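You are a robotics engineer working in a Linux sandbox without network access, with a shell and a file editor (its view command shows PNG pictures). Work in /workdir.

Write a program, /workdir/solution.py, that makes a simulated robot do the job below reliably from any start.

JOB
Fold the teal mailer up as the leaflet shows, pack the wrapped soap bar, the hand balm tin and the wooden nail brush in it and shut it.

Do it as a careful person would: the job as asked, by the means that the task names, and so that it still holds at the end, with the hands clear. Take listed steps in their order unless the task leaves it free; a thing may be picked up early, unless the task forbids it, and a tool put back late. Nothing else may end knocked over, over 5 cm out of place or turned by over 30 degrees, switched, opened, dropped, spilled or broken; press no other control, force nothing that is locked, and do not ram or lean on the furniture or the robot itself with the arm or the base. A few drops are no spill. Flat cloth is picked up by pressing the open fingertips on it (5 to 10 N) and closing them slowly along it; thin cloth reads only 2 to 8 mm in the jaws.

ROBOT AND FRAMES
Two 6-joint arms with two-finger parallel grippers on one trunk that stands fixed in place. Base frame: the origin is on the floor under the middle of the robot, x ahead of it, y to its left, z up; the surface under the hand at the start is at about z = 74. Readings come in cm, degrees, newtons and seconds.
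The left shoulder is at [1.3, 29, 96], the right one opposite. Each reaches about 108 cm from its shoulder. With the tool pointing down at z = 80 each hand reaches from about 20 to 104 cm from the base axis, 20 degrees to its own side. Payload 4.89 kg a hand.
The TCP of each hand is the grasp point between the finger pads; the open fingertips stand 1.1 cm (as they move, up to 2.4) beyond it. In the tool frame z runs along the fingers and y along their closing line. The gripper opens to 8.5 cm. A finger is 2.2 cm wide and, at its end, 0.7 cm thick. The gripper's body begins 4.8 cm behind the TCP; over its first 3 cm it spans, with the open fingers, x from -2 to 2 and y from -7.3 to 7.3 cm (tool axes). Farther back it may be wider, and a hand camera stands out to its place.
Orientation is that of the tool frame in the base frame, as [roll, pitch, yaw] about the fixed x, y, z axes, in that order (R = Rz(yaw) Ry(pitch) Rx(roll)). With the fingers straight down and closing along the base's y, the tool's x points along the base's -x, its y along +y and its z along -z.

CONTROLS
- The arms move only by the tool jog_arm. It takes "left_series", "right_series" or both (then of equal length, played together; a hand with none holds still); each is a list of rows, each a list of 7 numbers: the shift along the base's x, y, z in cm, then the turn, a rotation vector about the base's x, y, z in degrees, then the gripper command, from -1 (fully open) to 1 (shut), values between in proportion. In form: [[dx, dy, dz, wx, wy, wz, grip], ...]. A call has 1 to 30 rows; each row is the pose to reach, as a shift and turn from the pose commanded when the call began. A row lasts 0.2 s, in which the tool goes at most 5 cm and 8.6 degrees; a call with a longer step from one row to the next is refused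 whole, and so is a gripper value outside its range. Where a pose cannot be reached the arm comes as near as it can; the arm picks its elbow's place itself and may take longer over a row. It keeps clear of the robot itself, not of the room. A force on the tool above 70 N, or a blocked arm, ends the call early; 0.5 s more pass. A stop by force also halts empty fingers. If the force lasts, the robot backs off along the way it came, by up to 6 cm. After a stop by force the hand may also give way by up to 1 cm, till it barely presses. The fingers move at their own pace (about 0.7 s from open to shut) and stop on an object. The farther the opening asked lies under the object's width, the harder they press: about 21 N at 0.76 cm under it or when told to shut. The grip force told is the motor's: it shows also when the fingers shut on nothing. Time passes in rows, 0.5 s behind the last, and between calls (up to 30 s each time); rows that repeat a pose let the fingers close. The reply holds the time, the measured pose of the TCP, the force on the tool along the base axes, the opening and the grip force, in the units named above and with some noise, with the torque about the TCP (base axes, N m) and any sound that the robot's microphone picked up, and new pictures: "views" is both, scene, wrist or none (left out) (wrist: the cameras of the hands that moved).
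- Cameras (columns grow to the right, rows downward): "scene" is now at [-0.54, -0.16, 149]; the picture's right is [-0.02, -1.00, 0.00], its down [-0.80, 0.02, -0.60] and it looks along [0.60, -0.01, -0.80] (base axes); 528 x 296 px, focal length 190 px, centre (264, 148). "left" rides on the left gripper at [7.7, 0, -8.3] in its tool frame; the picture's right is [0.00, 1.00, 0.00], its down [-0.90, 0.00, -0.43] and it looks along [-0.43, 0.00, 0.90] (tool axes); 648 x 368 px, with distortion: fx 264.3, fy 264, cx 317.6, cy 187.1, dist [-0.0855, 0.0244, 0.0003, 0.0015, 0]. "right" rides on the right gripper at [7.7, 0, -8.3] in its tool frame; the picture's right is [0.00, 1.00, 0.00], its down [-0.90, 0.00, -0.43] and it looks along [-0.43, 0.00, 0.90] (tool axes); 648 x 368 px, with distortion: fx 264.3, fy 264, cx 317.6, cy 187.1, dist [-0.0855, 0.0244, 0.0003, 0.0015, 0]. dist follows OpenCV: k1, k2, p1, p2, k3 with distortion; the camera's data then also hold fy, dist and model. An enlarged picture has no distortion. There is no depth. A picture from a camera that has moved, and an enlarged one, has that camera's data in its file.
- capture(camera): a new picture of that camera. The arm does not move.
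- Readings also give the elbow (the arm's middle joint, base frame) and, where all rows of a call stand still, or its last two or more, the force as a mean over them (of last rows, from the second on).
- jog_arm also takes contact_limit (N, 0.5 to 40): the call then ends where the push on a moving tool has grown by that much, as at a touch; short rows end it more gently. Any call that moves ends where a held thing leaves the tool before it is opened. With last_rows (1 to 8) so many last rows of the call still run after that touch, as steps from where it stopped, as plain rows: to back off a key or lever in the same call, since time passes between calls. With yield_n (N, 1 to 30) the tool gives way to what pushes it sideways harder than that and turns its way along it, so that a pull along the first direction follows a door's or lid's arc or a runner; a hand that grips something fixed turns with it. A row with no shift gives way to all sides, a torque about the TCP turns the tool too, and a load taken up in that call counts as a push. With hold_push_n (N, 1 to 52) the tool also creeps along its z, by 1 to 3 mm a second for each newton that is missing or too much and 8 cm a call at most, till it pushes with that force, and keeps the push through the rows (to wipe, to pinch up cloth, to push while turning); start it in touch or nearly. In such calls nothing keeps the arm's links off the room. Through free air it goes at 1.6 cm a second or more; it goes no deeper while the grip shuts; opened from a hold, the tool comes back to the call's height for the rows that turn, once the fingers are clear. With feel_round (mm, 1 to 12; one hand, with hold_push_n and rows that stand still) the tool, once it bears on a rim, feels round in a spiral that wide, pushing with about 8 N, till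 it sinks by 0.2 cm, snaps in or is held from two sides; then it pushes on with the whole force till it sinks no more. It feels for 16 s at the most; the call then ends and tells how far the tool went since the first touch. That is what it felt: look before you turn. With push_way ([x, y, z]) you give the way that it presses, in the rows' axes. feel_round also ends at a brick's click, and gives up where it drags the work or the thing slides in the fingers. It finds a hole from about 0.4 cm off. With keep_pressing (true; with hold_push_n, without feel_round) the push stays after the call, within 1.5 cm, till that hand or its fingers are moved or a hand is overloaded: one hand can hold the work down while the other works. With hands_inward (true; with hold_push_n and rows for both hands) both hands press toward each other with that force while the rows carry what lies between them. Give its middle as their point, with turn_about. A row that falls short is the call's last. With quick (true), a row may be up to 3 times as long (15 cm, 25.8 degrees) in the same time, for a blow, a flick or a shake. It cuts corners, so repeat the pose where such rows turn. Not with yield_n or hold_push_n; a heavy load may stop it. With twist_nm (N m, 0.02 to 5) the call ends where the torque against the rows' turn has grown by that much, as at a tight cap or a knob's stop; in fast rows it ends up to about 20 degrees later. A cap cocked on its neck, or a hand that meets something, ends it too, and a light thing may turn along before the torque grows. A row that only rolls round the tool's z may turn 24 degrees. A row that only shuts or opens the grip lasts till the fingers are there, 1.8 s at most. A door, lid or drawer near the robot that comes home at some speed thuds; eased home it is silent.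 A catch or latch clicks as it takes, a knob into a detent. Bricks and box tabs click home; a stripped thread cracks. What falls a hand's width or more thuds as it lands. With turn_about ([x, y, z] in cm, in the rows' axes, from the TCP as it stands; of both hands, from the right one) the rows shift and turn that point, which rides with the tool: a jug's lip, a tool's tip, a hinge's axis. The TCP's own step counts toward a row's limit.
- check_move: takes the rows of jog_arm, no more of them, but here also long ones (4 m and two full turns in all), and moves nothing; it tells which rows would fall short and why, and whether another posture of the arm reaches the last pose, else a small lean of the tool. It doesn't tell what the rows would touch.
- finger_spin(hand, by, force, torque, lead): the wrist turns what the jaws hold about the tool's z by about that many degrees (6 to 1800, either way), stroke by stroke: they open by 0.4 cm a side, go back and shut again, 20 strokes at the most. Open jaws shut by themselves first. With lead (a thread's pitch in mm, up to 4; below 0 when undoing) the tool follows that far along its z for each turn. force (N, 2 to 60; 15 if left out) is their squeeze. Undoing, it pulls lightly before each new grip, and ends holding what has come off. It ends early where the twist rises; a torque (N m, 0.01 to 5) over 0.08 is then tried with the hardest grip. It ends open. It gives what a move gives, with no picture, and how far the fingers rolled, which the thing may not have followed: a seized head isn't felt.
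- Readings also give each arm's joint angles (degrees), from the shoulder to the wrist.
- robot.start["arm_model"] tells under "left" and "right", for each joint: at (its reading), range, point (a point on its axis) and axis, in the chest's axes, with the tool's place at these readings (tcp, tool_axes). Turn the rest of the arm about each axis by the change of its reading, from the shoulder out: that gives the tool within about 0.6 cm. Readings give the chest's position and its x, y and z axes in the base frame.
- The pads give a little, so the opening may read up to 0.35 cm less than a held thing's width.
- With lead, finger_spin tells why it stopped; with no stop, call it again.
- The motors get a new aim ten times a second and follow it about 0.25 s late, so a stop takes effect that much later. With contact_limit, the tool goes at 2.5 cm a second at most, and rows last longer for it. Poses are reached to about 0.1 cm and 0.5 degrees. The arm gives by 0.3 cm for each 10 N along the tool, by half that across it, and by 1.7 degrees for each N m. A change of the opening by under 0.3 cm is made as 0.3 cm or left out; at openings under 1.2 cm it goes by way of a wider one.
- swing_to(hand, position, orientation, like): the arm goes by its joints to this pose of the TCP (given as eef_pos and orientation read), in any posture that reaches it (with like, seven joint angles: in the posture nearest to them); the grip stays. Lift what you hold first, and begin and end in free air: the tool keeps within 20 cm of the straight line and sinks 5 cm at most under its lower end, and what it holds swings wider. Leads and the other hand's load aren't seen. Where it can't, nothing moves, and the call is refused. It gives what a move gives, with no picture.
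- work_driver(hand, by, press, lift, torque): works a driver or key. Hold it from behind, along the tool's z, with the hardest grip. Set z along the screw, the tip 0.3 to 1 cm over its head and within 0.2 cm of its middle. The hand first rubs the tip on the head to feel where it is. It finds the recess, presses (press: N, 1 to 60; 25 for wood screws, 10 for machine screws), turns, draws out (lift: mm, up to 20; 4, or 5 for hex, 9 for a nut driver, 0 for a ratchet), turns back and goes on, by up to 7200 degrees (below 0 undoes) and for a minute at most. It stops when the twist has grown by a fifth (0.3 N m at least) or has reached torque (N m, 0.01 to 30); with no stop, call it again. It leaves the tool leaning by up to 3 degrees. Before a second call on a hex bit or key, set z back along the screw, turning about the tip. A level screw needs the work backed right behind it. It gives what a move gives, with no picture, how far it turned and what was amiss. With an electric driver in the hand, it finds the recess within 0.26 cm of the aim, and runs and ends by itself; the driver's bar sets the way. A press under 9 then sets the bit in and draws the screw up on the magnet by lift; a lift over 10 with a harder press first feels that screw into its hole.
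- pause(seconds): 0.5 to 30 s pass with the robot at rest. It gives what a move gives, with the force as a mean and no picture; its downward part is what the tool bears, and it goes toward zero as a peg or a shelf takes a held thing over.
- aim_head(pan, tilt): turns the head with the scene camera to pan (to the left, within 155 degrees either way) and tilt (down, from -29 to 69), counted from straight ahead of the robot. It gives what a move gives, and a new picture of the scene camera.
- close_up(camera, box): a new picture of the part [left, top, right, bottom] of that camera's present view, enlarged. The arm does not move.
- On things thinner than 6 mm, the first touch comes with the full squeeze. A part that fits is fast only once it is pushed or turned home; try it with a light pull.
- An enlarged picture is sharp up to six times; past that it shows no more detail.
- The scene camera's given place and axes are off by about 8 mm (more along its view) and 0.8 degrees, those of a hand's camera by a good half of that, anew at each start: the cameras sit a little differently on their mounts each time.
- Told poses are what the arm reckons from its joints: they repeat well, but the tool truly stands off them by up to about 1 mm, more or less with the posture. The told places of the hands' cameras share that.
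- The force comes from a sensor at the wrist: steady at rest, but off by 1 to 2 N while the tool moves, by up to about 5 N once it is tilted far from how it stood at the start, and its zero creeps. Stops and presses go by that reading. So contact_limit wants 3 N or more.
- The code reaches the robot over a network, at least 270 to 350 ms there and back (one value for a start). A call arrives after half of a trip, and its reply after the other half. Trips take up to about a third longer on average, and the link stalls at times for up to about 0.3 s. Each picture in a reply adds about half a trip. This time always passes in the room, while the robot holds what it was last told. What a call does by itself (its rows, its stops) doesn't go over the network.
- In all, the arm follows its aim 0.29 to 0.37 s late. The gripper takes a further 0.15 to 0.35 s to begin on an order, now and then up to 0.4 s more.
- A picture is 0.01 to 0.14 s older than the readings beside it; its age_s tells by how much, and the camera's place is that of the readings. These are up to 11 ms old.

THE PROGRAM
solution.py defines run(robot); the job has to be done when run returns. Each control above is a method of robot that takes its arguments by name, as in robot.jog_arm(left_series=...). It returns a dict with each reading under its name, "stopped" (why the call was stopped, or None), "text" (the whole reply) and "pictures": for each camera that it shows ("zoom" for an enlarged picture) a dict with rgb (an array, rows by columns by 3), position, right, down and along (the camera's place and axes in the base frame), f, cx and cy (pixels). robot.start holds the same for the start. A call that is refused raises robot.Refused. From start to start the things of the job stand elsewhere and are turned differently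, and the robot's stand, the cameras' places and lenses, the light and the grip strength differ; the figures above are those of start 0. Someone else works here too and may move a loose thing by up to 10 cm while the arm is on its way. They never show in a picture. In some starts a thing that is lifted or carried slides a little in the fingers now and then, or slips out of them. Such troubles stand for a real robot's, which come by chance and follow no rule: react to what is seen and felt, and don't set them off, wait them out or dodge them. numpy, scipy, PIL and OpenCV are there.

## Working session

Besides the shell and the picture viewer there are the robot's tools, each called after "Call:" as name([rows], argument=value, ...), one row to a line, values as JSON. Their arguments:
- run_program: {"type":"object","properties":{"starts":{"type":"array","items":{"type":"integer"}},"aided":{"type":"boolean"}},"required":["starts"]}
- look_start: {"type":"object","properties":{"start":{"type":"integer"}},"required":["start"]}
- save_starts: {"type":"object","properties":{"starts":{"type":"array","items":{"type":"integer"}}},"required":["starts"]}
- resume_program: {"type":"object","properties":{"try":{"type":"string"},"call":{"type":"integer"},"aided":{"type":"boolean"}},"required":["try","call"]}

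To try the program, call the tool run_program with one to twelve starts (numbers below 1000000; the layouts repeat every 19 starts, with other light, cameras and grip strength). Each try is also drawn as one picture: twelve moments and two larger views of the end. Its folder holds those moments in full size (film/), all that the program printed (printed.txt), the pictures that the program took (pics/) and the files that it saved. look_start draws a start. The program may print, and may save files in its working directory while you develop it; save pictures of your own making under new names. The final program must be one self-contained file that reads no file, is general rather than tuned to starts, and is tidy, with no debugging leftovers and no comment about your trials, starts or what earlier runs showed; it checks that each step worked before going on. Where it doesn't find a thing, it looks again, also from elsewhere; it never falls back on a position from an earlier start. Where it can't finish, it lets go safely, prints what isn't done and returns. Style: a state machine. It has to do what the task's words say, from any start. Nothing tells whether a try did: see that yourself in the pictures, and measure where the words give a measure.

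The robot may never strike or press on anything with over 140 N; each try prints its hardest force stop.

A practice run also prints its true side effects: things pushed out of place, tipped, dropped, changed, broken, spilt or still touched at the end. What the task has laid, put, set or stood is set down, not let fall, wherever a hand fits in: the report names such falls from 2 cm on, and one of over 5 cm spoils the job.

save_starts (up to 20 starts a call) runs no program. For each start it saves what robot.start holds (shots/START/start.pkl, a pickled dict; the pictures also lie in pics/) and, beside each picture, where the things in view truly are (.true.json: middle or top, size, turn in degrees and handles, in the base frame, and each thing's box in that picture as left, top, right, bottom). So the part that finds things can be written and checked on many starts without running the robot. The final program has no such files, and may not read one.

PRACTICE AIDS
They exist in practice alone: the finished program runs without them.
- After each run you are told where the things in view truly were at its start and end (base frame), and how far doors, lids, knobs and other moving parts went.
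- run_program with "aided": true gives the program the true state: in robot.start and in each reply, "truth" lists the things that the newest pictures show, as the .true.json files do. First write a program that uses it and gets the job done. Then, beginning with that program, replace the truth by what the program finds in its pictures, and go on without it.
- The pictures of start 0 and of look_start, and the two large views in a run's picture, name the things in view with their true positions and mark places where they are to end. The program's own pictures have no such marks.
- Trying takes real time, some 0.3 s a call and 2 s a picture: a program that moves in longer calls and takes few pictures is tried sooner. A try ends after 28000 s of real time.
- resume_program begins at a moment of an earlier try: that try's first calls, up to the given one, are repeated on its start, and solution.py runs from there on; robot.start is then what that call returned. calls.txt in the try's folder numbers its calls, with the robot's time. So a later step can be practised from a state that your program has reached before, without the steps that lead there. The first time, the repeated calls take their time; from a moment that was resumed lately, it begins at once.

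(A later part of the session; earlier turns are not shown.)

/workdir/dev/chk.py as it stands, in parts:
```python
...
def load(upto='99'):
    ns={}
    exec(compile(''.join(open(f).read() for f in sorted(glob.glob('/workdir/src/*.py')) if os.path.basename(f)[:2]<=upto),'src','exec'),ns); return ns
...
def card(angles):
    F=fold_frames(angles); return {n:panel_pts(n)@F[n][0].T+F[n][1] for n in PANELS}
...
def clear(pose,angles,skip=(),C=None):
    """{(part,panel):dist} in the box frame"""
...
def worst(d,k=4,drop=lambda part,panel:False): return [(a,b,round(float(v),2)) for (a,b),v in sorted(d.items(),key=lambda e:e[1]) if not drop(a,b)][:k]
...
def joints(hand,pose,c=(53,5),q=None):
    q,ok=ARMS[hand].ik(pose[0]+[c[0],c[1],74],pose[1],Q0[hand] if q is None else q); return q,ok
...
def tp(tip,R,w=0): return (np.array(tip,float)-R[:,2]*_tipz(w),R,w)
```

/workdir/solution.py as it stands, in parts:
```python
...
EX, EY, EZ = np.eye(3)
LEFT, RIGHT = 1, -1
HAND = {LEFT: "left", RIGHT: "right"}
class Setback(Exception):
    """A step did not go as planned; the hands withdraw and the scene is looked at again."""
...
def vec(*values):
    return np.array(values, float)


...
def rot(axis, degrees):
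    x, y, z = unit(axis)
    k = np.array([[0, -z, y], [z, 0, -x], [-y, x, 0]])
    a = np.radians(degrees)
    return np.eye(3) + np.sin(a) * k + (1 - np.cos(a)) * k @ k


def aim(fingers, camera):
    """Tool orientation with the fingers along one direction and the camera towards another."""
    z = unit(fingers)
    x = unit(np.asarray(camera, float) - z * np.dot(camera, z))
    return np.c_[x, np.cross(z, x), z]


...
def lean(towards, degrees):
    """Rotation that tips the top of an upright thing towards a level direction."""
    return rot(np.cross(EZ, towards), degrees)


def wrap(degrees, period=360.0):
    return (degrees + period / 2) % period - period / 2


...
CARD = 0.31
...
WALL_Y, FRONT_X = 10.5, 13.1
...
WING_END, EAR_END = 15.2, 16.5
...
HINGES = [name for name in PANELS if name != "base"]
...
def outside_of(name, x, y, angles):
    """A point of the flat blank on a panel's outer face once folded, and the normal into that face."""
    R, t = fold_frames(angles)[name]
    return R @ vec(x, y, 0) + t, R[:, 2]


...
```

```bash
cd /workdir; cat > src/30_hands.py <<'EOF'

# ---------------------------------------------------------------- the hands

OPEN = 8.53
PAD_X, PAD_Y = 1.1, 0.65

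# tip: middle between the fingertips; pace: cm a row on the way here; wait: rows to stay
Pose = namedtuple("Pose", "tip R width pace wait", defaults=(4.0, 0))


def reach(width):
    """How far the fingertips stand beyond the TCP at this opening."""
    return np.sqrt(5.75 ** 2 - (3.7 - (OPEN - width) / 2) ** 2) - 3.3


def moved(pose, shift=0.0, pace=4.0, wait=0, **changes):
    return pose._replace(tip=pose.tip + shift, pace=pace, wait=wait, **changes)


def touching(point, into, R, width, pace=4.0, wait=0, finger=None):
    """The pose in which the fingertips touch a plane at a point, coming along its normal."""
    span = PAD_X * np.sign(np.round(R[:, 0] @ into, 3)) * R[:, 0]
    if finger is None:
        finger = np.sign(np.round(R[:, 1] @ into, 3))
    return Pose(point - span - finger * (width / 2 + 0.4) * R[:, 1], R, width, pace, wait)


class Hands:
    """Moves both hands through poses that are given in a work frame."""

    def __init__(self, robot):
        self.robot = robot
        self.reply = robot.start
        self.origin, self.axes = np.zeros(3), np.eye(3)
        self.goal = {}
        self.width = {side: self.opening(side) for side in HAND}
        for side in HAND:
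            self.resync(side)

    def call(self, name, **arguments):
        try:
            self.reply = getattr(self.robot, name)(**arguments)
        except self.robot.Refused as refusal:
            raise Setback(f"{name} was refused: {refusal}")
        return self.reply

    def use_frame(self, origin, heading):
        self.origin, self.axes = np.asarray(origin, float), rot(EZ, heading)

    def _tool(self, side):
        turn = Rotation.from_euler("xyz", self.reply[HAND[side] + "_orientation"], degrees=True)
        return np.array(self.reply[HAND[side] + "_eef_pos"]), turn.as_matrix()

    def _in_frame(self, tcp, R, width):
        return Pose(self.axes.T @ (tcp + R[:, 2] * reach(width) - self.origin), self.axes.T @ R, width)

    def _in_base(self, pose):
        R = self.axes @ pose.R
        return self.origin + self.axes @ pose.tip - R[:, 2] * reach(pose.width), R

    def resync(self, side):
        self.goal[side] = self._tool(side)

    def opening(self, side):
        return float(np.clip(self.reply[HAND[side] + "_width"], 0, OPEN))

    def pose(self, side):
        """The pose that the hand was last told."""
        return self._in_frame(*self.goal[side], self.width[side])

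    def measured(self, side):
        return self._in_frame(*self._tool(side), self.opening(side))

    def force(self, side):
        name = HAND[side]
        return self.axes.T @ np.array(self.reply.get(name + "_mean force", self.reply[name + "_contact_force"]))

    def _steps(self, side, path):
        steps, last = [], self.pose(side)
        for pose in path:
            turn = Rotation.from_matrix(pose.R @ last.R.T).as_rotvec()
            way = max(np.linalg.norm(pose.tip - last.tip) / pose.pace, np.degrees(np.linalg.norm(turn)) / 8.0,
                      np.linalg.norm(self._in_base(pose)[0] - self._in_base(last)[0]) / 4.5)
            count = max(1, int(np.ceil(way - 1e-6)))
            for share in np.arange(1, count + 1) / count:
                steps.append(Pose(last.tip + share * (pose.tip - last.tip),
                                  Rotation.from_rotvec(share * turn).as_matrix() @ last.R,
                                  last.width + share * (pose.width - last.width)))
            steps += steps[-1:] * pose.wait
            last = pose
        return steps

    def _rows(self, side, steps):
        tcp0, R0 = self.goal[side]
        rows = []
        for pose in steps:
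            tcp, R = self._in_base(pose)
            turn = Rotation.from_matrix(R @ R0.T).as_rotvec(degrees=True)
            rows.append([*map(float, tcp - tcp0), *map(float, turn), float(np.clip(1 - 2 * pose.width / OPEN, -1, 1))])
        return rows

    def move(self, paths, **options):
        """Plays a list of poses for each given hand.  Tells whether a touch ended the move."""
        steps = {side: self._steps(side, path) for side, path in paths.items()}
        count = max(map(len, steps.values()))
        steps = {side: path + path[-1:] * (count - len(path)) for side, path in steps.items()}
        for first in range(0, count, 30):
            part = {side: path[first:first + 30] for side, path in steps.items()}
            series = {HAND[side] + "_series": self._rows(side, path) for side, path in part.items()}
            stopped = self.call("jog_arm", **series, **options)["stopped"]
            short = False
            for side, path in part.items():
                self.goal[side], self.width[side] = self._in_base(path[-1]), path[-1].width
                short |= np.linalg.norm(self._tool(side)[0] - self.goal[side][0]) > 2.2
            if stopped or short:
                for side in part:
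                    self.resync(side)
                if stopped and "contact_limit" in options:
                    return True
                raise Setback(f"a move ended early: {stopped or 'out of reach'}")
        return False

    def feel(self, side, way, limit=3.0, pace=0.25):
        """Goes along a way till the hand touches something.  Tells whether it did."""
        return self.move({side: [moved(self.pose(side), way, pace)]}, contact_limit=limit)

EOF
cat > dev/shim.py <<'EOF'

# ---------------------------------------------------------------- dev shim (truth)
np.set_printoptions(precision=2,suppress=True,linewidth=200)
def tname(n):
    if isinstance(n,tuple): return 'teal mailer '+HAND[n[1]]+' '+{'wing':'lid wing','outer':'outer wall','top':'wall top','inner':'inner wall'}.get(n[0],n[0])
    return 'teal mailer '+{'front':'front wall','back':'back wall','tuck':'tuck flap'}.get(n,n)
def short(n): return (n[0].replace('front ','f').replace('back ','b')+'LR'[n[1]<0]) if isinstance(n,tuple) else n
class Dev:
    def __init__(s,robot):
        s.n=0; s.T={}; s.robot=robot; s.Refused=robot.Refused; s.start=robot.start; s.take(robot.start); s.sc=robot.start.get('pictures',{}).get('scene')
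    def take(s,r):
        s.new={t['name']:t for t in r.get('truth') or []}; s.T.update(s.new); s.r=r
    def __getattr__(s,name):
        def f(**kw):
            s.n+=1; r=getattr(s.robot,name)(**kw); s.take(r)
            for l in r['text'].split('\n'):
                if any(k in l.lower() for k in('click','sound','heard','thud','short')): print('      #',s.n,l[:200])
            if r.get('stopped') and 'contact_limit' not in kw: print('      #',s.n,'STOP',r['stopped'])
            return r
        return f
    def angles(s): return {n:s.new[tname(n)]['now'] for n in HINGES if tname(n) in s.new}
    def snap(s,H,tag='',at=(3,0,6),half=30):
        if s.sc is None: s.sc=H.call('capture',camera='scene')['pictures']['scene']
        p=s.sc; o=H.origin if H.origin[2] else np.array([*s.T['teal mailer']['centre'][:2],74])
        d=o+H.axes@np.array(at,float)-p['position']; z=d@p['along']; u=p['cx']+p['f']*(d@p['right'])/z; v=p['cy']+p['f']*(d@p['down'])/z; k=half*p['f']/z
        H.call('close_up',camera='scene',box=[int(u-k),int(v-k*.56),int(u+k),int(v+k*.56)]); s.say(H,tag)
    def say(s,H,tag=''):
        m=s.new.get('teal mailer')
        print(f"[{s.n} t={s.r['time']:.0f}] {tag}",*[f"{'LR'[k<0]} {np.round(H.measured(k).tip,1)} F{np.round(H.force(k),0)} w{H.opening(k):.1f}" for k in HAND])
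        if m: print('      ',' '.join(f'{short(n)}={a:.0f}' for n,a in s.angles().items() if abs(a)>0.6),m['centre'],m['yaw'],m['tilt'])
    def frame(s,H):
        m=s.T['teal mailer']; c=np.array(m['centre'][:2]); hd=m['yaw']+90
        a,b=s.T.get(tname(('outer',1))),s.T.get(tname(('outer',-1)))
        if a and b:
            d=np.array(a['pivot'])-b['pivot']; h2=np.degrees(np.arctan2(-d[0],d[1]))
            if abs(wrap(h2-hd))<1: hd=np.clip(hd+wrap(h2-hd),hd-.5,hd+.5)
        H.use_frame([*c,73.93],hd)
EOF
cat > dev/mk.sh <<'EOF'
#!/bin/bash
# usage: dev/mk.sh [experiment]  -> builds solution.py
cd /workdir
if [ -n "$1" ]; then cat src/*.py dev/shim.py dev/$1.py > solution.py; else cat src/*.py > solution.py; fi
python3 -c "import ast;ast.parse(open('solution.py').read())" && wc -l solution.py
EOF
chmod +x dev/mk.sh
cat > src/50_fold.py <<'EOF'

# ---------------------------------------------------------------- folding

OVERFOLD = 138.0
DWELL = 3.0


def leaning(side, degrees):
    """A hand that leans out to its own side, its camera uppermost, its fingers spread along X."""
    return lean(side * EY, degrees) @ aim(-EZ, -side * EY)


UPRIGHT = aim(-EZ, -EX)


class Folder:
    """The two-handed moves that fold the mailer.  All poses are in the box frame."""

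    def __init__(self, hands):
        self.hands = hands

    def standby(self, side):
        return Pose(vec(-6, side * 26, 20), UPRIGHT, OPEN)

    def hold_down(self, side, spot, depth=0.8):
        """Presses with a hand that hovers over a spot, and checks that it bears on the card."""
        hands = self.hands
        free = hands.force(side)[2]
        hands.move({side: [moved(spot, 0.2 * EZ, 0.8), moved(spot, -depth * EZ, 0.4, 1)]})
        push = hands.force(side)[2] - free
        if not 10 * depth < push < 45 * depth:
            raise Setback(f"the holding hand presses with {push:.0f} N")

    def get_under(self, side, edge, inward, along, upright, drift, tilt=45.0, width=4.6):
        """Gets both fingertips under the edge of a flap that lies flat.

        One fingertip is set against the cut edge and lifts it by friction; the hand then
        tips so that the other fingertip passes underneath.  Returns the hover pose that
        the move starts from and a function that makes the move.
        """
        face = np.sign(upright[:, 0] @ inward)
        corner = vec(face * PAD_X, -np.sign(upright[:, 1] @ along) * (width / 2 + 0.3), 0)
        hand_of = np.sign(np.cross(EZ, along) @ inward)

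        def pose(point, yaw=-6.0, dip=0.0, tip=0.0, pace=4.0, wait=0):
            R = lean(-inward, tip) @ rot(np.cross(EZ, along), dip) @ rot(EZ, hand_of * yaw) @ upright
            return Pose(point - R @ corner, R, width, pace, wait)

        def act():
            hands = self.hands
            if not hands.feel(side, -1.6 * EZ):
                raise Setback("the table was not felt beside the flap")
            floor = (hands.measured(side).tip + hands.measured(side).R @ corner)[2]
            start = edge + (floor + 0.04) * EZ
            hands.move({side: [pose(start - 0.8 * inward, wait=1)]})
            if not hands.feel(side, 1.8 * inward, pace=0.2):
                raise Setback("the flap's edge was not felt")
            start += inward * ((hands.measured(side).tip + hands.measured(side).R @ corner - start) @ inward)
            print('      edge felt at',start-edge)
            top = start + (0.2 + drift) * inward + 3.2 * EZ
            hands.move({side: [pose(start + 0.2 * inward, pace=0.2, wait=1)]
                        + [pose(start + (0.2 + drift * (h / 3.2) ** 1.6) * inward + h * EZ, pace=0.55) for h in (1.1, 2.2, 3.2)]
                        + [pose(top, dip=17), pose(top, dip=17, tip=tilt), pose(top + 0.3 * EZ, 6, 17, tilt, 0.1),
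                           pose(top + 1.8 * inward - 0.4 * EZ, 3, 0, tilt, 0.5)]})

        return pose(edge - 0.8 * inward + 0.8 * EZ), act

    def arc(self, panel, x, y, states, R, width, pace=2.0):
        """Poses that push on a point of a panel's outer face through a list of fold states."""
        return [touching(*outside_of(panel, x, y, angles), R, width, pace) for angles in states]

    def overfold(self, side, arc, seconds=DWELL):
        self.hands.move({side: arc})
        self.hands.call("pause", seconds=seconds)

    def front_wall(self):
        hands = self.hands
        flat = touching(vec(6.0, -4, CARD), -EZ, leaning(RIGHT, 30), OPEN)
        heel = vec(10.6, -4, CARD)
        rocked = touching(heel, -EZ, rot(EY, 7) @ flat.R, OPEN)
        hover, get_under = self.get_under(LEFT, vec(-FRONT_X, 2.6, 0), EX, EY, UPRIGHT, drift=0.25, tilt=38)
        hands.move({RIGHT: [moved(rocked, 10 * EZ), moved(rocked, 1.5 * EZ, wait=1)],
                    LEFT: [moved(hover, 10 * EZ), moved(hover, wait=1)]})
        self.hold_down(RIGHT, rocked)
        DBG('held')
        get_under()
        DBG('under')
        hands.move({RIGHT: [moved(flat, -0.9 * EZ, 0.3, 1, R=rot(EY, -1) @ flat.R)]})
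        DBG('rocked')
        R = lean(-EX, 38) @ UPRIGHT
        arc = self.arc("front", -11.7, 5.2, [{"front": a} for a in np.linspace(36, OVERFOLD, 8)], R, 4.6)
        self.overfold(LEFT, arc)
        DBG('over')
        back = arc[::-1][:6]
        hands.move({LEFT: back + [moved(back[-1], vec(-2, 0, 8))]})
        hands.move({RIGHT: [moved(flat, 3 * EZ, 0.6), moved(flat, 8 * EZ)]})

    def back_wall(self):
        hands = self.hands
        spot = touching(vec(-0.3, -3, CARD), -EZ, leaning(RIGHT, 30), 6.0)
        hover, get_under = self.get_under(LEFT, vec(22.6, WING_END, 0), -EY, -EX, leaning(LEFT, 0), drift=0.1, width=3.6)
        hands.move({RIGHT: [moved(spot, 8 * EZ), moved(spot, 1.5 * EZ, wait=1)],
                    LEFT: [moved(hover, 12 * EZ), moved(hover, wait=1)]})
        self.hold_down(RIGHT, spot, 1.1)
        get_under()
        DBG('under')
        R = leaning(LEFT, 45)
        behind = lean(EX, 15) @ leaning(LEFT, 35)
        rise = [self.arc("lid", 20.5, y, [{"back": a}], turn, 3.6)[0]._replace() for a, y, turn in
                ((15, 12.5, R), (30, 12, R), (45, 11.5, R), (60, 11, R), (75, 11, R))]
        hands.move({LEFT: rise})
        DBG('rise')
        hands.move({LEFT: rise[::-1][:4]})
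        DBG('free')
        aside = touching(vec(0, -20.5, CARD), -EZ, leaning(RIGHT, 40), OPEN)
        hands.move({RIGHT: [moved(spot, 2.5 * EZ, 0.8), moved(aside, 2.5 * EZ), moved(aside, 1.5 * EZ, wait=1)]})
        self.hold_down(RIGHT, aside)
        over = [self.arc("lid", x, y, [{"back": a}], turn, 3.6, 3.0)[0] for a, x, y, turn in
                ((60, 20.5, 11, R), (75, 20, 11, R), (90, 19, 10, behind), (105, 17.5, 8.5, behind), (120, 16.5, 7, behind),
                 (132, 16, 7, behind), (OVERFOLD + 2, 16, 7, behind))]
        self.overfold(LEFT, rise[1:3] + over)
        DBG('over')
        hands.move({LEFT: over[::-1][:6] + [moved(over[1], vec(2, 10, 2))]})
        hands.move({RIGHT: [moved(aside, 3 * EZ, 0.6), moved(aside, 8 * EZ)]})
EOF
cat > dev/x1.py <<'EOF'
def run(robot):
    global DBG
    D=Dev(robot); H=Hands(D); D.snap(H); D.frame(H); F=Folder(H)
    DBG=lambda tag='',**k: D.snap(H,tag,**k)
    F.front_wall(); DBG('front done'); D.frame(H)
    F.back_wall(); DBG('back done')
EOF
dev/mk.sh x1
cat > dev/t2.py <<'EOF'
from chk import *
S=load(); globals().update({k:v for k,v in S.items() if not k.startswith('__')})
flat = touching(vec(6.0, -4, CARD), -EZ, leaning(RIGHT, 30), OPEN)
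rocked = touching(vec(10.6, -4, CARD), -EZ, rot(EY, 7) @ flat.R, OPEN)
print(flat.tip,rocked.tip, rocked.R[:,1])
F=Folder(None)
R = lean(-EX, 38) @ UPRIGHT
a=F.arc("front", -11.7, 5.2, [{"front": 138}], R, 4.6)[0]
print(worst(clear(tp(*flat[:3]),{'front':138}),6)); print(joints('left',tp(*a[:3])),joints('right',tp(*flat[:3])))
spot = touching(vec(-0.3, -3, CARD), -EZ, leaning(RIGHT, 30), 6.0)
print(worst(clear(tp(*spot[:3]),{'front':80,'back':82},skip=['base']),6))
aside = touching(vec(0, -20.5, CARD), -EZ, leaning(RIGHT, 40), OPEN)
for b in (100,120,140): print(worst(clear(tp(*aside[:3]),{'front':80,'back':b},skip=['base',('inner',-1),('top',-1),('outer',-1)]),2,lambda a,b:b=='table'))
behind = lean(EX, 15) @ leaning(LEFT, 35); R=leaning(LEFT,45)
for a, x, y, turn in ((15,20.5, 12.5, R), (30,20.5, 12, R), (45,20.5, 11.5, R),(60, 20.5, 11, R), (75, 20, 11, R), (90, 19, 10, behind), (105, 17.5, 8.5, behind), (120, 16.5, 7, behind),(132, 16, 7, behind), (140, 16, 7, behind)):
    p=F.arc("lid", x, y, [{"back": a}], turn, 3.6, 3.0)[0]; p=tp(*p[:3])
    b=a
    while min(v for k,v in clear(p,{'back':b}).items() if k[1]!='table')<-0.05 or b==a: b+=1
    print(a,b,worst(clear(p,{'back':b-1}),2),joints('left',p))
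EOF
cd dev; python3 t2.py
```

```text
423 solution.py
[ 6.   -3.05  0.86] [ 6.04 -3.05  1.42] [ 0.99  0.   -0.12]
[('pad', 'back', -0.0), ('pad', 'base', 0.06), ('pad', 'table', 0.31), ('coupler', 'front', 0.39), ('follower', 'front', 0.41), ('follower', 'base', 0.63)]
(array([ 31.01,  34.99, 135.1 , 203.9 , 108.5 ,  25.35]), True) (array([ 18.  ,  41.97, 104.24, 156.32,  61.6 , 110.56]), True)
[('pad', 'table', 0.31), ('coupler', 'front', 0.85), ('follower', 'front', 0.87), ('follower', 'table', 0.9), ('coupler', 'lid', 1.03), ('backing', 'table', 1.09)]
[('pad', ('back ear', -1), 2.57), ('follower', ('back ear', -1), 2.73)]
[('pad', ('back ear', -1), 2.27), ('cam', ('wing', -1), 2.52)]
[('pad', ('back ear', -1), 2.16), ('follower', ('back ear', -1), 2.71)]
15 32 [('spring', ('wing', 1), -0.07), ('follower', ('wing', 1), 0.22)] (array([ -7.03,  46.91,  89.2 , 129.15,  45.42,  80.12]), True)
30 47 [('follower', ('wing', 1), -0.15), ('coupler', ('wing', 1), -0.04)] (array([ -6.74,  42.48,  91.57, 127.36,  45.38,  80.52]), True)
45 63 [('coupler', ('wing', 1), -0.09), ('follower', ('wing', 1), -0.03)] (array([ -6.52,  37.7 ,  95.18, 126.4 ,  45.38,  80.81]), True)
60 77 [('coupler', ('wing', 1), -0.1), ('follower', ('wing', 1), 0.31)] (array([ -6.36,  32.82,  99.83, 126.33,  45.36,  81.04]), True)
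75 89 [('coupler', ('wing', 1), -0.1), ('follower', ('wing', 1), 0.17)] (array([ -6.74,  28.33, 105.71, 127.36,  45.38,  80.52]), True)
90 95 [('coupler', ('wing', 1), -0.32), ('follower', ('wing', 1), -0.24)] (array([ -0.66,  28.52,  97.67, 110.74,  55.18,  89.22]), True)
105 107 [('follower', 'lid', -0.1), ('follower', ('wing', 1), -0.09)] (array([  0.76,  27.5 , 103.06, 116.08,  54.81,  90.9 ]), True)
120 121 [('pad', 'lid', -0.03), ('follower', 'lid', -0.02)] (array([  2.29,  27.65, 106.97, 121.19,  54.44,  92.73]), True)
132 133 [('pad', 'lid', 0.01), ('follower', 'lid', 0.16)] (array([  2.35,  27.93, 109.77, 124.32,  54.43,  92.79]), True)
140 141 [('pad', 'lid', 0.03), ('follower', 'lid', 0.27)] (array([  2.39,  28.07, 111.59, 126.3 ,  54.42,  92.84]), True)
```

```bash
cd /workdir; python3 - <<'EOF'
s=open('src/50_fold.py').read()
s=s.replace('''        rise = [self.arc("lid", 20.5, y, [{"back": a}], turn, 3.6)[0]._replace() for a, y, turn in
                ((15, 12.5, R), (30, 12, R), (45, 11.5, R), (60, 11, R), (75, 11, R))]''','''        rise = self.arc("lid", 20.5, 12.5, [{"back": a} for a in (15, 25, 38, 51, 65)], R, 3.6)''')
s=s.replace("((60, 20.5, 11, R), (75, 20, 11, R),","((60, 20.5, 12.5, R), (75, 20, 11.5, R),")
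open('src/50_fold.py','w').write(s)
EOF
dev/mk.sh x1
```

```text
422 solution.py
```

Call:
run_program(starts=[12], aided=true)

```text
start 12: the program crashed; ended at 1 s after 1 calls; force stops 0; side effects: none; picture: runs/018_start12/film.png
truly, at the start (base frame, cm): teal mailer middle [53.2, 3.0, 74.1], turned -87.0 degrees; wrapped soap bar middle [43.5, 34.6, 75.0], turned -22.0 degrees; teal mailer inside top [53.6, 3.0, 74.3], turned -87.0 degrees; hand balm tin middle [64.5, -27.9, 74.9], turned 95.0 degrees; wooden nail brush middle [45.6, -28.2, 75.0], turned -145.0 degrees; teal mailer left inner wall middle [52.1, 24.2, 74.1], turned to 0.0 degrees (shut 90.0, open 0.0); teal mailer left wall top middle [52.2, 20.7, 74.1], turned to 0.0 degrees (shut 90.0, open 0.0); teal mailer left back ear middle [62.2, 17.0, 74.1], turned to 0.0 degrees (shut 90.0, open 0.0); teal mailer left outer wall middle [52.4, 17.1, 74.1], turned to 0.0 degrees (shut 90.0, open 0.0); teal mailer left lid wing middle [72.3, 16.2, 74.1], turned to 0.0 degrees (shut 90.0, open 0.0); teal mailer left front ear middle [42.7, 16.0, 74.1], turned to -0.0 degrees (shut 90.0, open 0.0); teal mailer right inner wall middle [54.3, -18.2, 74.1], turned to 0.0 degrees (shut 90.0, open 0.0); leaflet middle [87.0, -32.5, 87.3], turned -94.0 degrees; teal mailer right wall top middle [54.1, -14.7, 74.1], turned to 0.0 degrees (shut 90.0, open 0.0); teal mailer back wall middle [63.1, 3.5, 74.1], turned to -0.0 degrees (shut 90.0, open 0.0); teal mailer right outer wall middle [53.9, -11.1, 74.1], turned to 0.0 degrees (shut 90.0, open 0.0)
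truly, at the end (base frame, cm): teal mailer middle [53.2, 3.0, 74.1], turned -87.0 degrees; wrapped soap bar middle [43.5, 34.6, 75.0], turned -22.0 degrees; teal mailer inside top [53.6, 3.0, 74.3], turned -87.0 degrees; hand balm tin middle [64.5, -27.9, 74.9], turned 95.0 degrees; wooden nail brush middle [45.6, -28.2, 75.0], turned -145.0 degrees; teal mailer left inner wall middle [52.1, 24.2, 74.1], turned to 0.0 degrees (shut 90.0, open 0.0); teal mailer left wall top middle [52.2, 20.7, 74.1], turned to 0.0 degrees (shut 90.0, open 0.0); teal mailer left back ear middle [62.2, 17.0, 74.1], turned to 0.0 degrees (shut 90.0, open 0.0); teal mailer left outer wall middle [52.4, 17.1, 74.1], turned to 0.0 degrees (shut 90.0, open 0.0); teal mailer left lid wing middle [72.3, 16.2, 74.1], turned to 0.0 degrees (shut 90.0, open 0.0); teal mailer left front ear middle [42.7, 16.0, 74.1], turned to -0.0 degrees (shut 90.0, open 0.0); teal mailer right inner wall middle [54.3, -18.2, 74.1], turned to 0.0 degrees (shut 90.0, open 0.0); leaflet middle [87.0, -32.5, 87.3], turned -94.0 degrees; teal mailer right wall top middle [54.1, -14.7, 74.1], turned to 0.0 degrees (shut 90.0, open 0.0); teal mailer back wall middle [63.1, 3.5, 74.1], turned to -0.0 degrees (shut 90.0, open 0.0); teal mailer right outer wall middle [53.9, -11.1, 74.1], turned to 0.0 degrees (shut 90.0, open 0.0)
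truly, parts that move: teal mailer left inner wall turns from 90 (shut) to 0 (open) degrees: 0 at the start, 0 to 0 on the way, 0 at the end; teal mailer left wall top turns from 90 (shut) to 0 (open) degrees: 0 at the start, 0 to 0 on the way, 0 at the end; teal mailer left back ear turns from 90 (shut) to 0 (open) degrees: 0 at the start, 0 to 0 on the way, 0 at the end; teal mailer left outer wall turns from 90 (shut) to 0 (open) degrees: 0 at the start, 0 to 0 on the way, 0 at the end; teal mailer left lid wing turns from 90 (shut) to 0 (open) degrees: 0 at the start, 0 to 0 on the way, 0 at the end; teal mailer left front ear turns from 90 (shut) to 0 (open) degrees: -0 at the start, -0 to -0 on the way, -0 at the end; teal mailer right inner wall turns from 90 (shut) to 0 (open) degrees: 0 at the start, 0 to 0 on the way, 0 at the end; teal mailer right wall top turns from 90 (shut) to 0 (open) degrees: 0 at the start, 0 to 0 on the way, 0 at the end
Traceback (most recent call last):
  File "solution.py", line 419, in run
    D=Dev(robot); H=Hands(D); D.snap(H); D.frame(H); F=Folder(H)
                              ~~~~~~^^^
  File "solution.py", line 405, in snap
    H.call('close_up',camera='scene',box=[int(u-k),int(v-k*.56),int(u+k),int(v+k*.56)]); s.say(H,tag)
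                                                                                         ~~~~~^^^^^^^
  File "solution.py", line 408, in say
    print(f"[{s.n} t={s.r['time']:.0f}] {tag}",*[f"{'LR'[k<0]} {np.round(H.measured(k).tip,1)} F{np.round(H.force(k),0)} w{H.opening(k):.1f}" for k in HAND])
                      ~~~^^^^^^^^
KeyError: 'time'
```

```bash
cd /workdir; python3 - <<'EOF'
s=open('src/30_hands.py').read()
s=s.replace('''            self.reply = getattr(self.robot, name)(**arguments)
        except self.robot.Refused as refusal:
            raise Setback(f"{name} was refused: {refusal}")
        return self.reply
''','''            reply = getattr(self.robot, name)(**arguments)
        except self.robot.Refused as refusal:
            raise Setback(f"{name} was refused: {refusal}")
        if "left_eef_pos" in reply:
            self.reply = reply
        return reply
''')
open('src/30_hands.py','w').write(s)
s=open('dev/shim.py').read()
s=s.replace("t={s.r['time']:.0f}","t={H.reply.get('time',0):.0f}")
open('dev/shim.py','w').write(s)
EOF
dev/mk.sh x1
```

```text
424 solution.py
```

Call:
run_program(starts=[12], aided=true)

```text
start 12: the program crashed; ended at 44 s after 19 calls; force stops 0; side effects: gift box is still touched; picture: runs/019_start12/film.png
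truly, at the start (base frame, cm): teal mailer middle [53.2, 3.0, 74.1], turned -87.0 degrees; wrapped soap bar middle [43.5, 34.6, 75.0], turned -22.0 degrees; teal mailer inside top [53.6, 3.0, 74.3], turned -87.0 degrees; hand balm tin middle [64.5, -27.9, 74.9], turned 95.0 degrees; wooden nail brush middle [45.6, -28.2, 75.0], turned -145.0 degrees; teal mailer left inner wall middle [52.1, 24.2, 74.1], turned to 0.0 degrees (shut 90.0, open 0.0); teal mailer left wall top middle [52.2, 20.7, 74.1], turned to 0.0 degrees (shut 90.0, open 0.0); teal mailer left back ear middle [62.2, 17.0, 74.1], turned to 0.0 degrees (shut 90.0, open 0.0); teal mailer left outer wall middle [52.4, 17.1, 74.1], turned to 0.0 degrees (shut 90.0, open 0.0); teal mailer left lid wing middle [72.3, 16.2, 74.1], turned to 0.0 degrees (shut 90.0, open 0.0); teal mailer left front ear middle [42.7, 16.0, 74.1], turned to -0.0 degrees (shut 90.0, open 0.0); teal mailer right inner wall middle [54.3, -18.2, 74.1], turned to 0.0 degrees (shut 90.0, open 0.0); leaflet middle [87.0, -32.5, 87.3], turned -94.0 degrees; teal mailer right wall top middle [54.1, -14.7, 74.1], turned to 0.0 degrees (shut 90.0, open 0.0); teal mailer back wall middle [63.1, 3.5, 74.1], turned to -0.0 degrees (shut 90.0, open 0.0); teal mailer right outer wall middle [53.9, -11.1, 74.1], turned to 0.0 degrees (shut 90.0, open 0.0)
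truly, at the end (base frame, cm): teal mailer middle [53.7, 3.0, 74.1], turned -87.0 degrees; wrapped soap bar middle [43.5, 34.6, 75.0], turned -22.0 degrees; teal mailer inside top [54.1, 3.1, 74.3], turned -87.0 degrees; hand balm tin middle [64.5, -27.9, 74.9], turned 95.0 degrees; wooden nail brush middle [45.6, -28.2, 75.0], turned -145.0 degrees; teal mailer left lid wing middle [72.8, 16.2, 74.2], turned to 0.0 degrees (shut 90.0, open 0.0); teal mailer front wall middle [43.8, 2.5, 74.2], turned to 0.0 degrees (shut 90.0, open 0.0); teal mailer back wall middle [63.6, 3.5, 74.1], turned to -0.0 degrees (shut 90.0, open 0.0); teal mailer right outer wall middle [54.4, -11.0, 74.2], turned to 0.0 degrees (shut 90.0, open 0.0); teal mailer left back ear middle [62.8, 17.0, 74.2], turned to 0.0 degrees (shut 90.0, open 0.0); teal mailer right front ear middle [44.6, -10.9, 74.2], turned to 0.0 degrees (shut 90.0, open 0.0); teal mailer right back ear middle [64.1, -9.9, 74.2], turned to 0.0 degrees (shut 90.0, open 0.0); teal mailer right wall top middle [54.6, -14.6, 74.2], turned to -0.0 degrees (shut 90.0, open 0.0); teal mailer left outer wall middle [53.0, 17.1, 74.2], turned to 0.0 degrees (shut 90.0, open 0.0); teal mailer lid middle [73.3, 4.0, 74.2], turned to 0.0 degrees (shut 90.0, open 0.0); teal mailer right inner wall middle [54.8, -18.1, 74.2], turned to -0.0 degrees (shut 90.0, open 0.0)
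truly, parts that move: teal mailer left inner wall turns from 90 (shut) to 0 (open) degrees: 0 at the start, 0 to 0 on the way, 0 at the end; teal mailer left wall top turns from 90 (shut) to 0 (open) degrees: 0 at the start, 0 to 0 on the way, -0 at the end; teal mailer left back ear turns from 90 (shut) to 0 (open) degrees: 0 at the start, 0 to 0 on the way, 0 at the end; teal mailer left outer wall turns from 90 (shut) to 0 (open) degrees: 0 at the start, 0 to 0 on the way, 0 at the end; teal mailer left lid wing turns from 90 (shut) to 0 (open) degrees: 0 at the start, 0 to 0 on the way, 0 at the end; teal mailer left front ear turns from 90 (shut) to 0 (open) degrees: -0 at the start, -0 to -0 on the way, -0 at the end; teal mailer right inner wall turns from 90 (shut) to 0 (open) degrees: 0 at the start, 0 to 0 on the way, -0 at the end; teal mailer right wall top turns from 90 (shut) to 0 (open) degrees: 0 at the start, 0 to 0 on the way, -0 at the end
[1 t=0]  L [59.2 27.8 98.8] F[0. 0. 0.] w8.5 R [ 59.4 -35.3 101.1] F[0. 0. 0.] w8.5
        [53.2, 3.0, 74.1] -87.0 0
[4 t=7] held L [-15.3   5.1   0.8] F[ 0.  0. -0.] w4.5 R [ 6.2 -3.   1.1] F[4. 1. 8.] w8.5
        [53.2, 3.0, 74.2] -87.0 0
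      edge felt at [0.31 0.   0.09]
[9 t=20] under L [-11.4   5.2   2.3] F[-1.  0.  3.] w4.5 R [ 6.3 -3.   1.3] F[ 1. -1. -1.] w8.5
        [53.7, 3.0, 74.1] -87.0 0
[11 t=23] rocked L [-11.4   5.2   2.3] F[-1. -0.  3.] w4.5 R [ 6.2 -3.   0.9] F[-1. -1.  6.] w8.5
        [53.7, 3.0, 74.1] -87.0 0
[14 t=30] over L [-3.9  5.2  3. ] F[-1. -1.  4.] w4.5 R [ 6.2 -3.   0.9] F[-0. -1.  6.] w8.5
        [53.7, 3.0, 74.1] -87.0 0
[17 t=36] front done L [-11.8   5.2  12. ] F[-1. -0.  3.] w4.5 R [ 6.2 -3.   9.5] F[ 0. -1. -2.] w8.5
        [53.7, 3.0, 74.1] -87.0 0
Traceback (most recent call last):
  File "solution.py", line 424, in run
    F.back_wall(); DBG('back done')
    ~~~~~~~~~~~^^
  File "solution.py", line 362, in back_wall
    self.hold_down(RIGHT, spot, 1.1)
    ~~~~~~~~~~~~~~^^^^^^^^^^^^^^^^^^
  File "solution.py", line 290, in hold_down
    raise Setback(f"the holding hand presses with {push:.0f} N")
<run_path>.Setback: the holding hand presses with 11 N
```

```bash
cd /workdir
python3 - <<'EOF'
s=open('src/30_hands.py').read()
s+='''    def press(self, side, newtons, path=None):
        """Presses straight down and keeps the push after the call."""
        path = path or [moved(self.pose(side), wait=4)]
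        self.move({side: path}, hold_push_n=newtons, push_way=[0.0, 0.0, -1.0], keep_pressing=True)
        self.resync(side)

    def lift(self, side, height=2.5):
        """Ends a press."""
        self.resync(side)
        self.move({side: [moved(self.pose(side), height * EZ, 1.0, 1)]})
        self.resync(side)

'''
open('src/30_hands.py','w').write(s)
s=open('src/50_fold.py').read()
a=s.index('    def hold_down'); b=s.index('    def get_under')
s=s[:a]+'''    def hold_down(self, side, spot, newtons=20.0):
        """Presses with a hand that hovers over a spot, and checks that it bears on the card."""
        hands = self.hands
        hands.press(side, newtons)
        height = hands.measured(side).tip[2] - spot.tip[2]
        if abs(height) > 0.6 or hands.force(side)[2] < 0.6 * newtons:
            raise Setback(f"the holding hand presses with {hands.force(side)[2]:.0f} N at {height:.1f} cm")

'''+s[b:]
s=s.replace("moved(rocked, 1.5 * EZ, wait=1)","moved(rocked, 0.4 * EZ, wait=1)").replace("moved(spot, 1.5 * EZ, wait=1)","moved(spot, 0.4 * EZ, wait=1)").replace("moved(aside, 1.5 * EZ, wait=1)","moved(aside, 0.4 * EZ, wait=1)")
s=s.replace("hands.move({RIGHT: [moved(flat, -0.9 * EZ, 0.3, 1, R=rot(EY, -1) @ flat.R)]})","hands.press(RIGHT, 30, [moved(flat, pace=0.2, wait=3, R=rot(EY, -2) @ flat.R)])")
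s=s.replace("hands.move({RIGHT: [moved(flat, 3 * EZ, 0.6), moved(flat, 8 * EZ)]})","hands.lift(RIGHT)")
s=s.replace("self.hold_down(RIGHT, spot, 1.1)","self.hold_down(RIGHT, spot, 30)")
s=s.replace("        hands.move({RIGHT: [moved(spot, 2.5 * EZ, 0.8), moved(aside, 2.5 * EZ),","        hands.lift(RIGHT)\n        hands.move({RIGHT: [moved(aside, 2.5 * EZ),")
s=s.replace("hands.move({RIGHT: [moved(aside, 3 * EZ, 0.6), moved(aside, 8 * EZ)]})","hands.lift(RIGHT)")
s=s.replace("print('      edge felt at',start-edge)","print('      edge felt at',start-edge,hands.force(-side))")
open('src/50_fold.py','w').write(s)
EOF
dev/mk.sh x1; cat runs/019_start12/calls.txt | cut -c1-200 | head -30
```

```text
436 solution.py
1 0.2 s close_up
2 4.6 s jog_arm
3 6.9 s jog_arm
4 7.4 s close_up
5 9.6 s jog_arm
6 11.1 s jog_arm
7 13.6 s jog_arm
8 20.5 s jog_arm
9 20.9 s close_up
10 22.9 s jog_arm
11 23.4 s close_up
12 26.2 s jog_arm
13 30.1 s pause
14 30.6 s close_up
15 33.7 s jog_arm
16 36.5 s jog_arm
17 37.0 s close_up
18 41.4 s jog_arm
19 43.9 s jog_arm
```

Call:
run_program(starts=[12], aided=true)

```text
start 12: the program crashed; ended at 7 s after 3 calls; force stops 0; side effects: gift box back is still touched; picture: runs/020_start12/film.png
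truly, at the start (base frame, cm): teal mailer middle [53.2, 3.0, 74.1], turned -87.0 degrees; wrapped soap bar middle [43.5, 34.6, 75.0], turned -22.0 degrees; teal mailer inside top [53.6, 3.0, 74.3], turned -87.0 degrees; hand balm tin middle [64.5, -27.9, 74.9], turned 95.0 degrees; wooden nail brush middle [45.6, -28.2, 75.0], turned -145.0 degrees; teal mailer left inner wall middle [52.1, 24.2, 74.1], turned to 0.0 degrees (shut 90.0, open 0.0); teal mailer left wall top middle [52.2, 20.7, 74.1], turned to 0.0 degrees (shut 90.0, open 0.0); teal mailer left back ear middle [62.2, 17.0, 74.1], turned to 0.0 degrees (shut 90.0, open 0.0); teal mailer left outer wall middle [52.4, 17.1, 74.1], turned to 0.0 degrees (shut 90.0, open 0.0); teal mailer left lid wing middle [72.3, 16.2, 74.1], turned to 0.0 degrees (shut 90.0, open 0.0); teal mailer left front ear middle [42.7, 16.0, 74.1], turned to -0.0 degrees (shut 90.0, open 0.0); teal mailer right inner wall middle [54.3, -18.2, 74.1], turned to 0.0 degrees (shut 90.0, open 0.0); leaflet middle [87.0, -32.5, 87.3], turned -94.0 degrees; teal mailer right wall top middle [54.1, -14.7, 74.1], turned to 0.0 degrees (shut 90.0, open 0.0); teal mailer back wall middle [63.1, 3.5, 74.1], turned to -0.0 degrees (shut 90.0, open 0.0); teal mailer right outer wall middle [53.9, -11.1, 74.1], turned to 0.0 degrees (shut 90.0, open 0.0)
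truly, at the end (base frame, cm): teal mailer middle [53.2, 3.0, 74.2], turned -87.0 degrees; wrapped soap bar middle [43.5, 34.6, 75.0], turned -22.0 degrees; teal mailer inside top [53.6, 3.0, 74.3], turned -87.0 degrees; hand balm tin middle [64.5, -27.9, 74.9], turned 95.0 degrees; wooden nail brush middle [45.6, -28.2, 75.0], turned -145.0 degrees; teal mailer back wall middle [63.1, 3.5, 74.1], turned to -0.0 degrees (shut 90.0, open 0.0); teal mailer front wall middle [43.3, 2.5, 74.2], turned to -0.0 degrees (shut 90.0, open 0.0); teal mailer left front ear middle [42.7, 16.0, 74.2], turned to -0.0 degrees (shut 90.0, open 0.0); teal mailer right back ear middle [63.7, -9.9, 74.2], turned to 0.0 degrees (shut 90.0, open 0.0); teal mailer right outer wall middle [53.9, -11.1, 74.2], turned to 0.0 degrees (shut 90.0, open 0.0); teal mailer lid middle [72.8, 4.1, 74.1], turned to 0.0 degrees (shut 90.0, open 0.0); teal mailer right wall top middle [54.1, -14.7, 74.2], turned to -0.0 degrees (shut 90.0, open 0.0); teal mailer right lid wing middle [73.6, -8.1, 74.1], turned to 0.0 degrees (shut 90.0, open 0.0); teal mailer left back ear middle [62.2, 17.0, 74.2], turned to 0.0 degrees (shut 90.0, open 0.0); teal mailer left outer wall middle [52.4, 17.1, 74.2], turned to -0.0 degrees (shut 90.0, open 0.0); teal mailer right inner wall middle [54.3, -18.2, 74.2], turned to -0.0 degrees (shut 90.0, open 0.0)
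truly, parts that move: teal mailer left inner wall turns from 90 (shut) to 0 (open) degrees: 0 at the start, 0 to 0 on the way, 0 at the end; teal mailer left wall top turns from 90 (shut) to 0 (open) degrees: 0 at the start, 0 to 0 on the way, 0 at the end; teal mailer left back ear turns from 90 (shut) to 0 (open) degrees: 0 at the start, 0 to 0 on the way, 0 at the end; teal mailer left outer wall turns from 90 (shut) to 0 (open) degrees: 0 at the start, 0 to 0 on the way, -0 at the end; teal mailer left lid wing turns from 90 (shut) to 0 (open) degrees: 0 at the start, 0 to 0 on the way, 0 at the end; teal mailer left front ear turns from 90 (shut) to 0 (open) degrees: -0 at the start, -0 to -0 on the way, -0 at the end; teal mailer right inner wall turns from 90 (shut) to 0 (open) degrees: 0 at the start, 0 to 0 on the way, -0 at the end; teal mailer right wall top turns from 90 (shut) to 0 (open) degrees: 0 at the start, 0 to 0 on the way, -0 at the end
[1 t=0]  L [59.2 27.8 98.8] F[0. 0. 0.] w8.5 R [ 59.4 -35.3 101.1] F[0. 0. 0.] w8.5
        [53.2, 3.0, 74.1] -87.0 0
Traceback (most recent call last):
  File "solution.py", line 435, in run
    F.front_wall(); DBG('front done'); D.frame(H)
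    ~~~~~~~~~~~~^^
  File "solution.py", line 353, in front_wall
    self.hold_down(RIGHT, rocked)
    ~~~~~~~~~~~~~~^^^^^^^^^^^^^^^
  File "solution.py", line 301, in hold_down
    raise Setback(f"the holding hand presses with {hands.force(side)[2]:.0f} N at {height:.1f} cm")
<run_path>.Setback: the holding hand presses with 10 N at -0.5 cm
```

```bash
cd /workdir; ls runs/020_start12/film runs/020_start12; cat runs/020_start12/calls.txt
```

```text
runs/020_start12:
calls.txt
film
film.png
pics
printed.txt
solution.py

runs/020_start12/film:
00_0s.png
01_0s.png
02_0s.png
03_7s.png
04_7s.png
05_7s.png
06_7s.png
07_7s.png
08_7s.png
09_7s.png
10_7s.png
11_7s.png
1 0.2 s close_up
2 4.7 s jog_arm
3 6.7 s jog_arm
```

View /workdir/runs/020_start12/film.png

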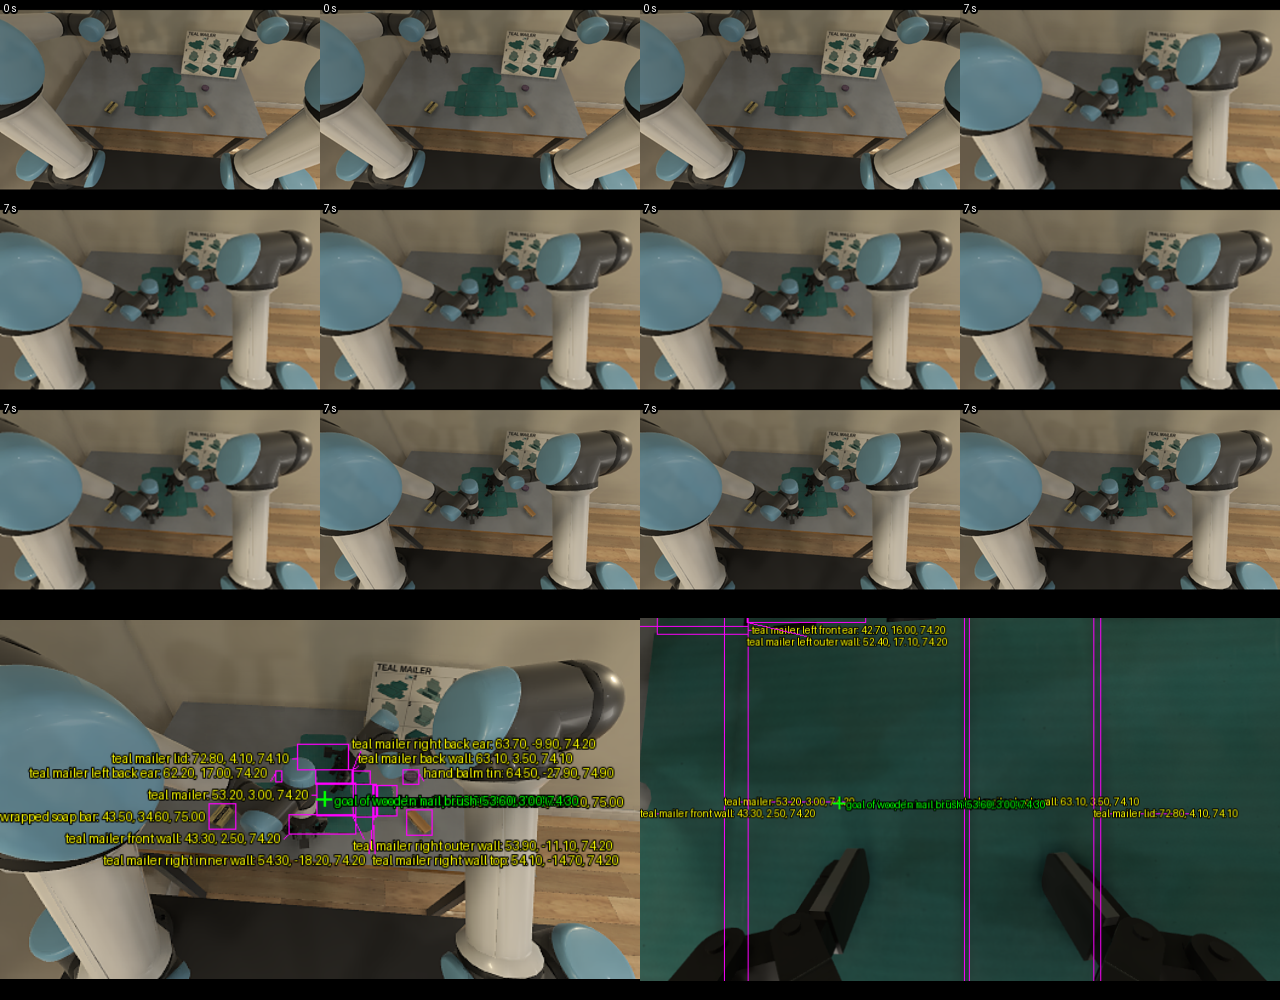

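```bash
cd /workdir
python3 - <<'EOF'
s=open('src/50_fold.py').read()
a=s.index('        flat = touching(vec(6.0'); b=s.index('        R = lean(-EX, 38) @ UPRIGHT')
s=s[:a]+'''        spot = touching(vec(4.2, 0, CARD), -EZ, lean(EX, 20) @ UPRIGHT, OPEN)
        hover, get_under = self.get_under(LEFT, vec(-FRONT_X, 2.6, 0), EX, EY, UPRIGHT, drift=0.25, tilt=38)
        hands.move({RIGHT: [moved(spot, 10 * EZ), moved(spot, 0.3 * EZ, wait=1)],
                    LEFT: [moved(hover, 10 * EZ), moved(hover, wait=1)]})
        self.hold_down(RIGHT, spot, 12)
        DBG('held')
        get_under()
        DBG('under')
        self.hold_down(RIGHT, spot, 30)
        DBG('rocked')
'''+s[b:]
s=s.replace("if abs(height) > 0.6 or hands.force(side)[2] < 0.6 * newtons:","print('      hold',height,hands.force(side))\n        if not -1.2 < height < 0.6 or hands.force(side)[2] < 0.5 * newtons:")
s=s.replace("leaning(RIGHT, 30), 6.0","leaning(RIGHT, 35), 6.0").replace("self.hold_down(RIGHT, spot, 30)\n        get_under","self.hold_down(RIGHT, spot, 26)\n        get_under")
open('src/50_fold.py','w').write(s)
s=open('src/30_hands.py').read()
s=s.replace("moved(self.pose(side), wait=4)","moved(self.pose(side), wait=5)")
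open('src/30_hands.py','w').write(s)
EOF
dev/mk.sh x1
```

```text
435 solution.py
```

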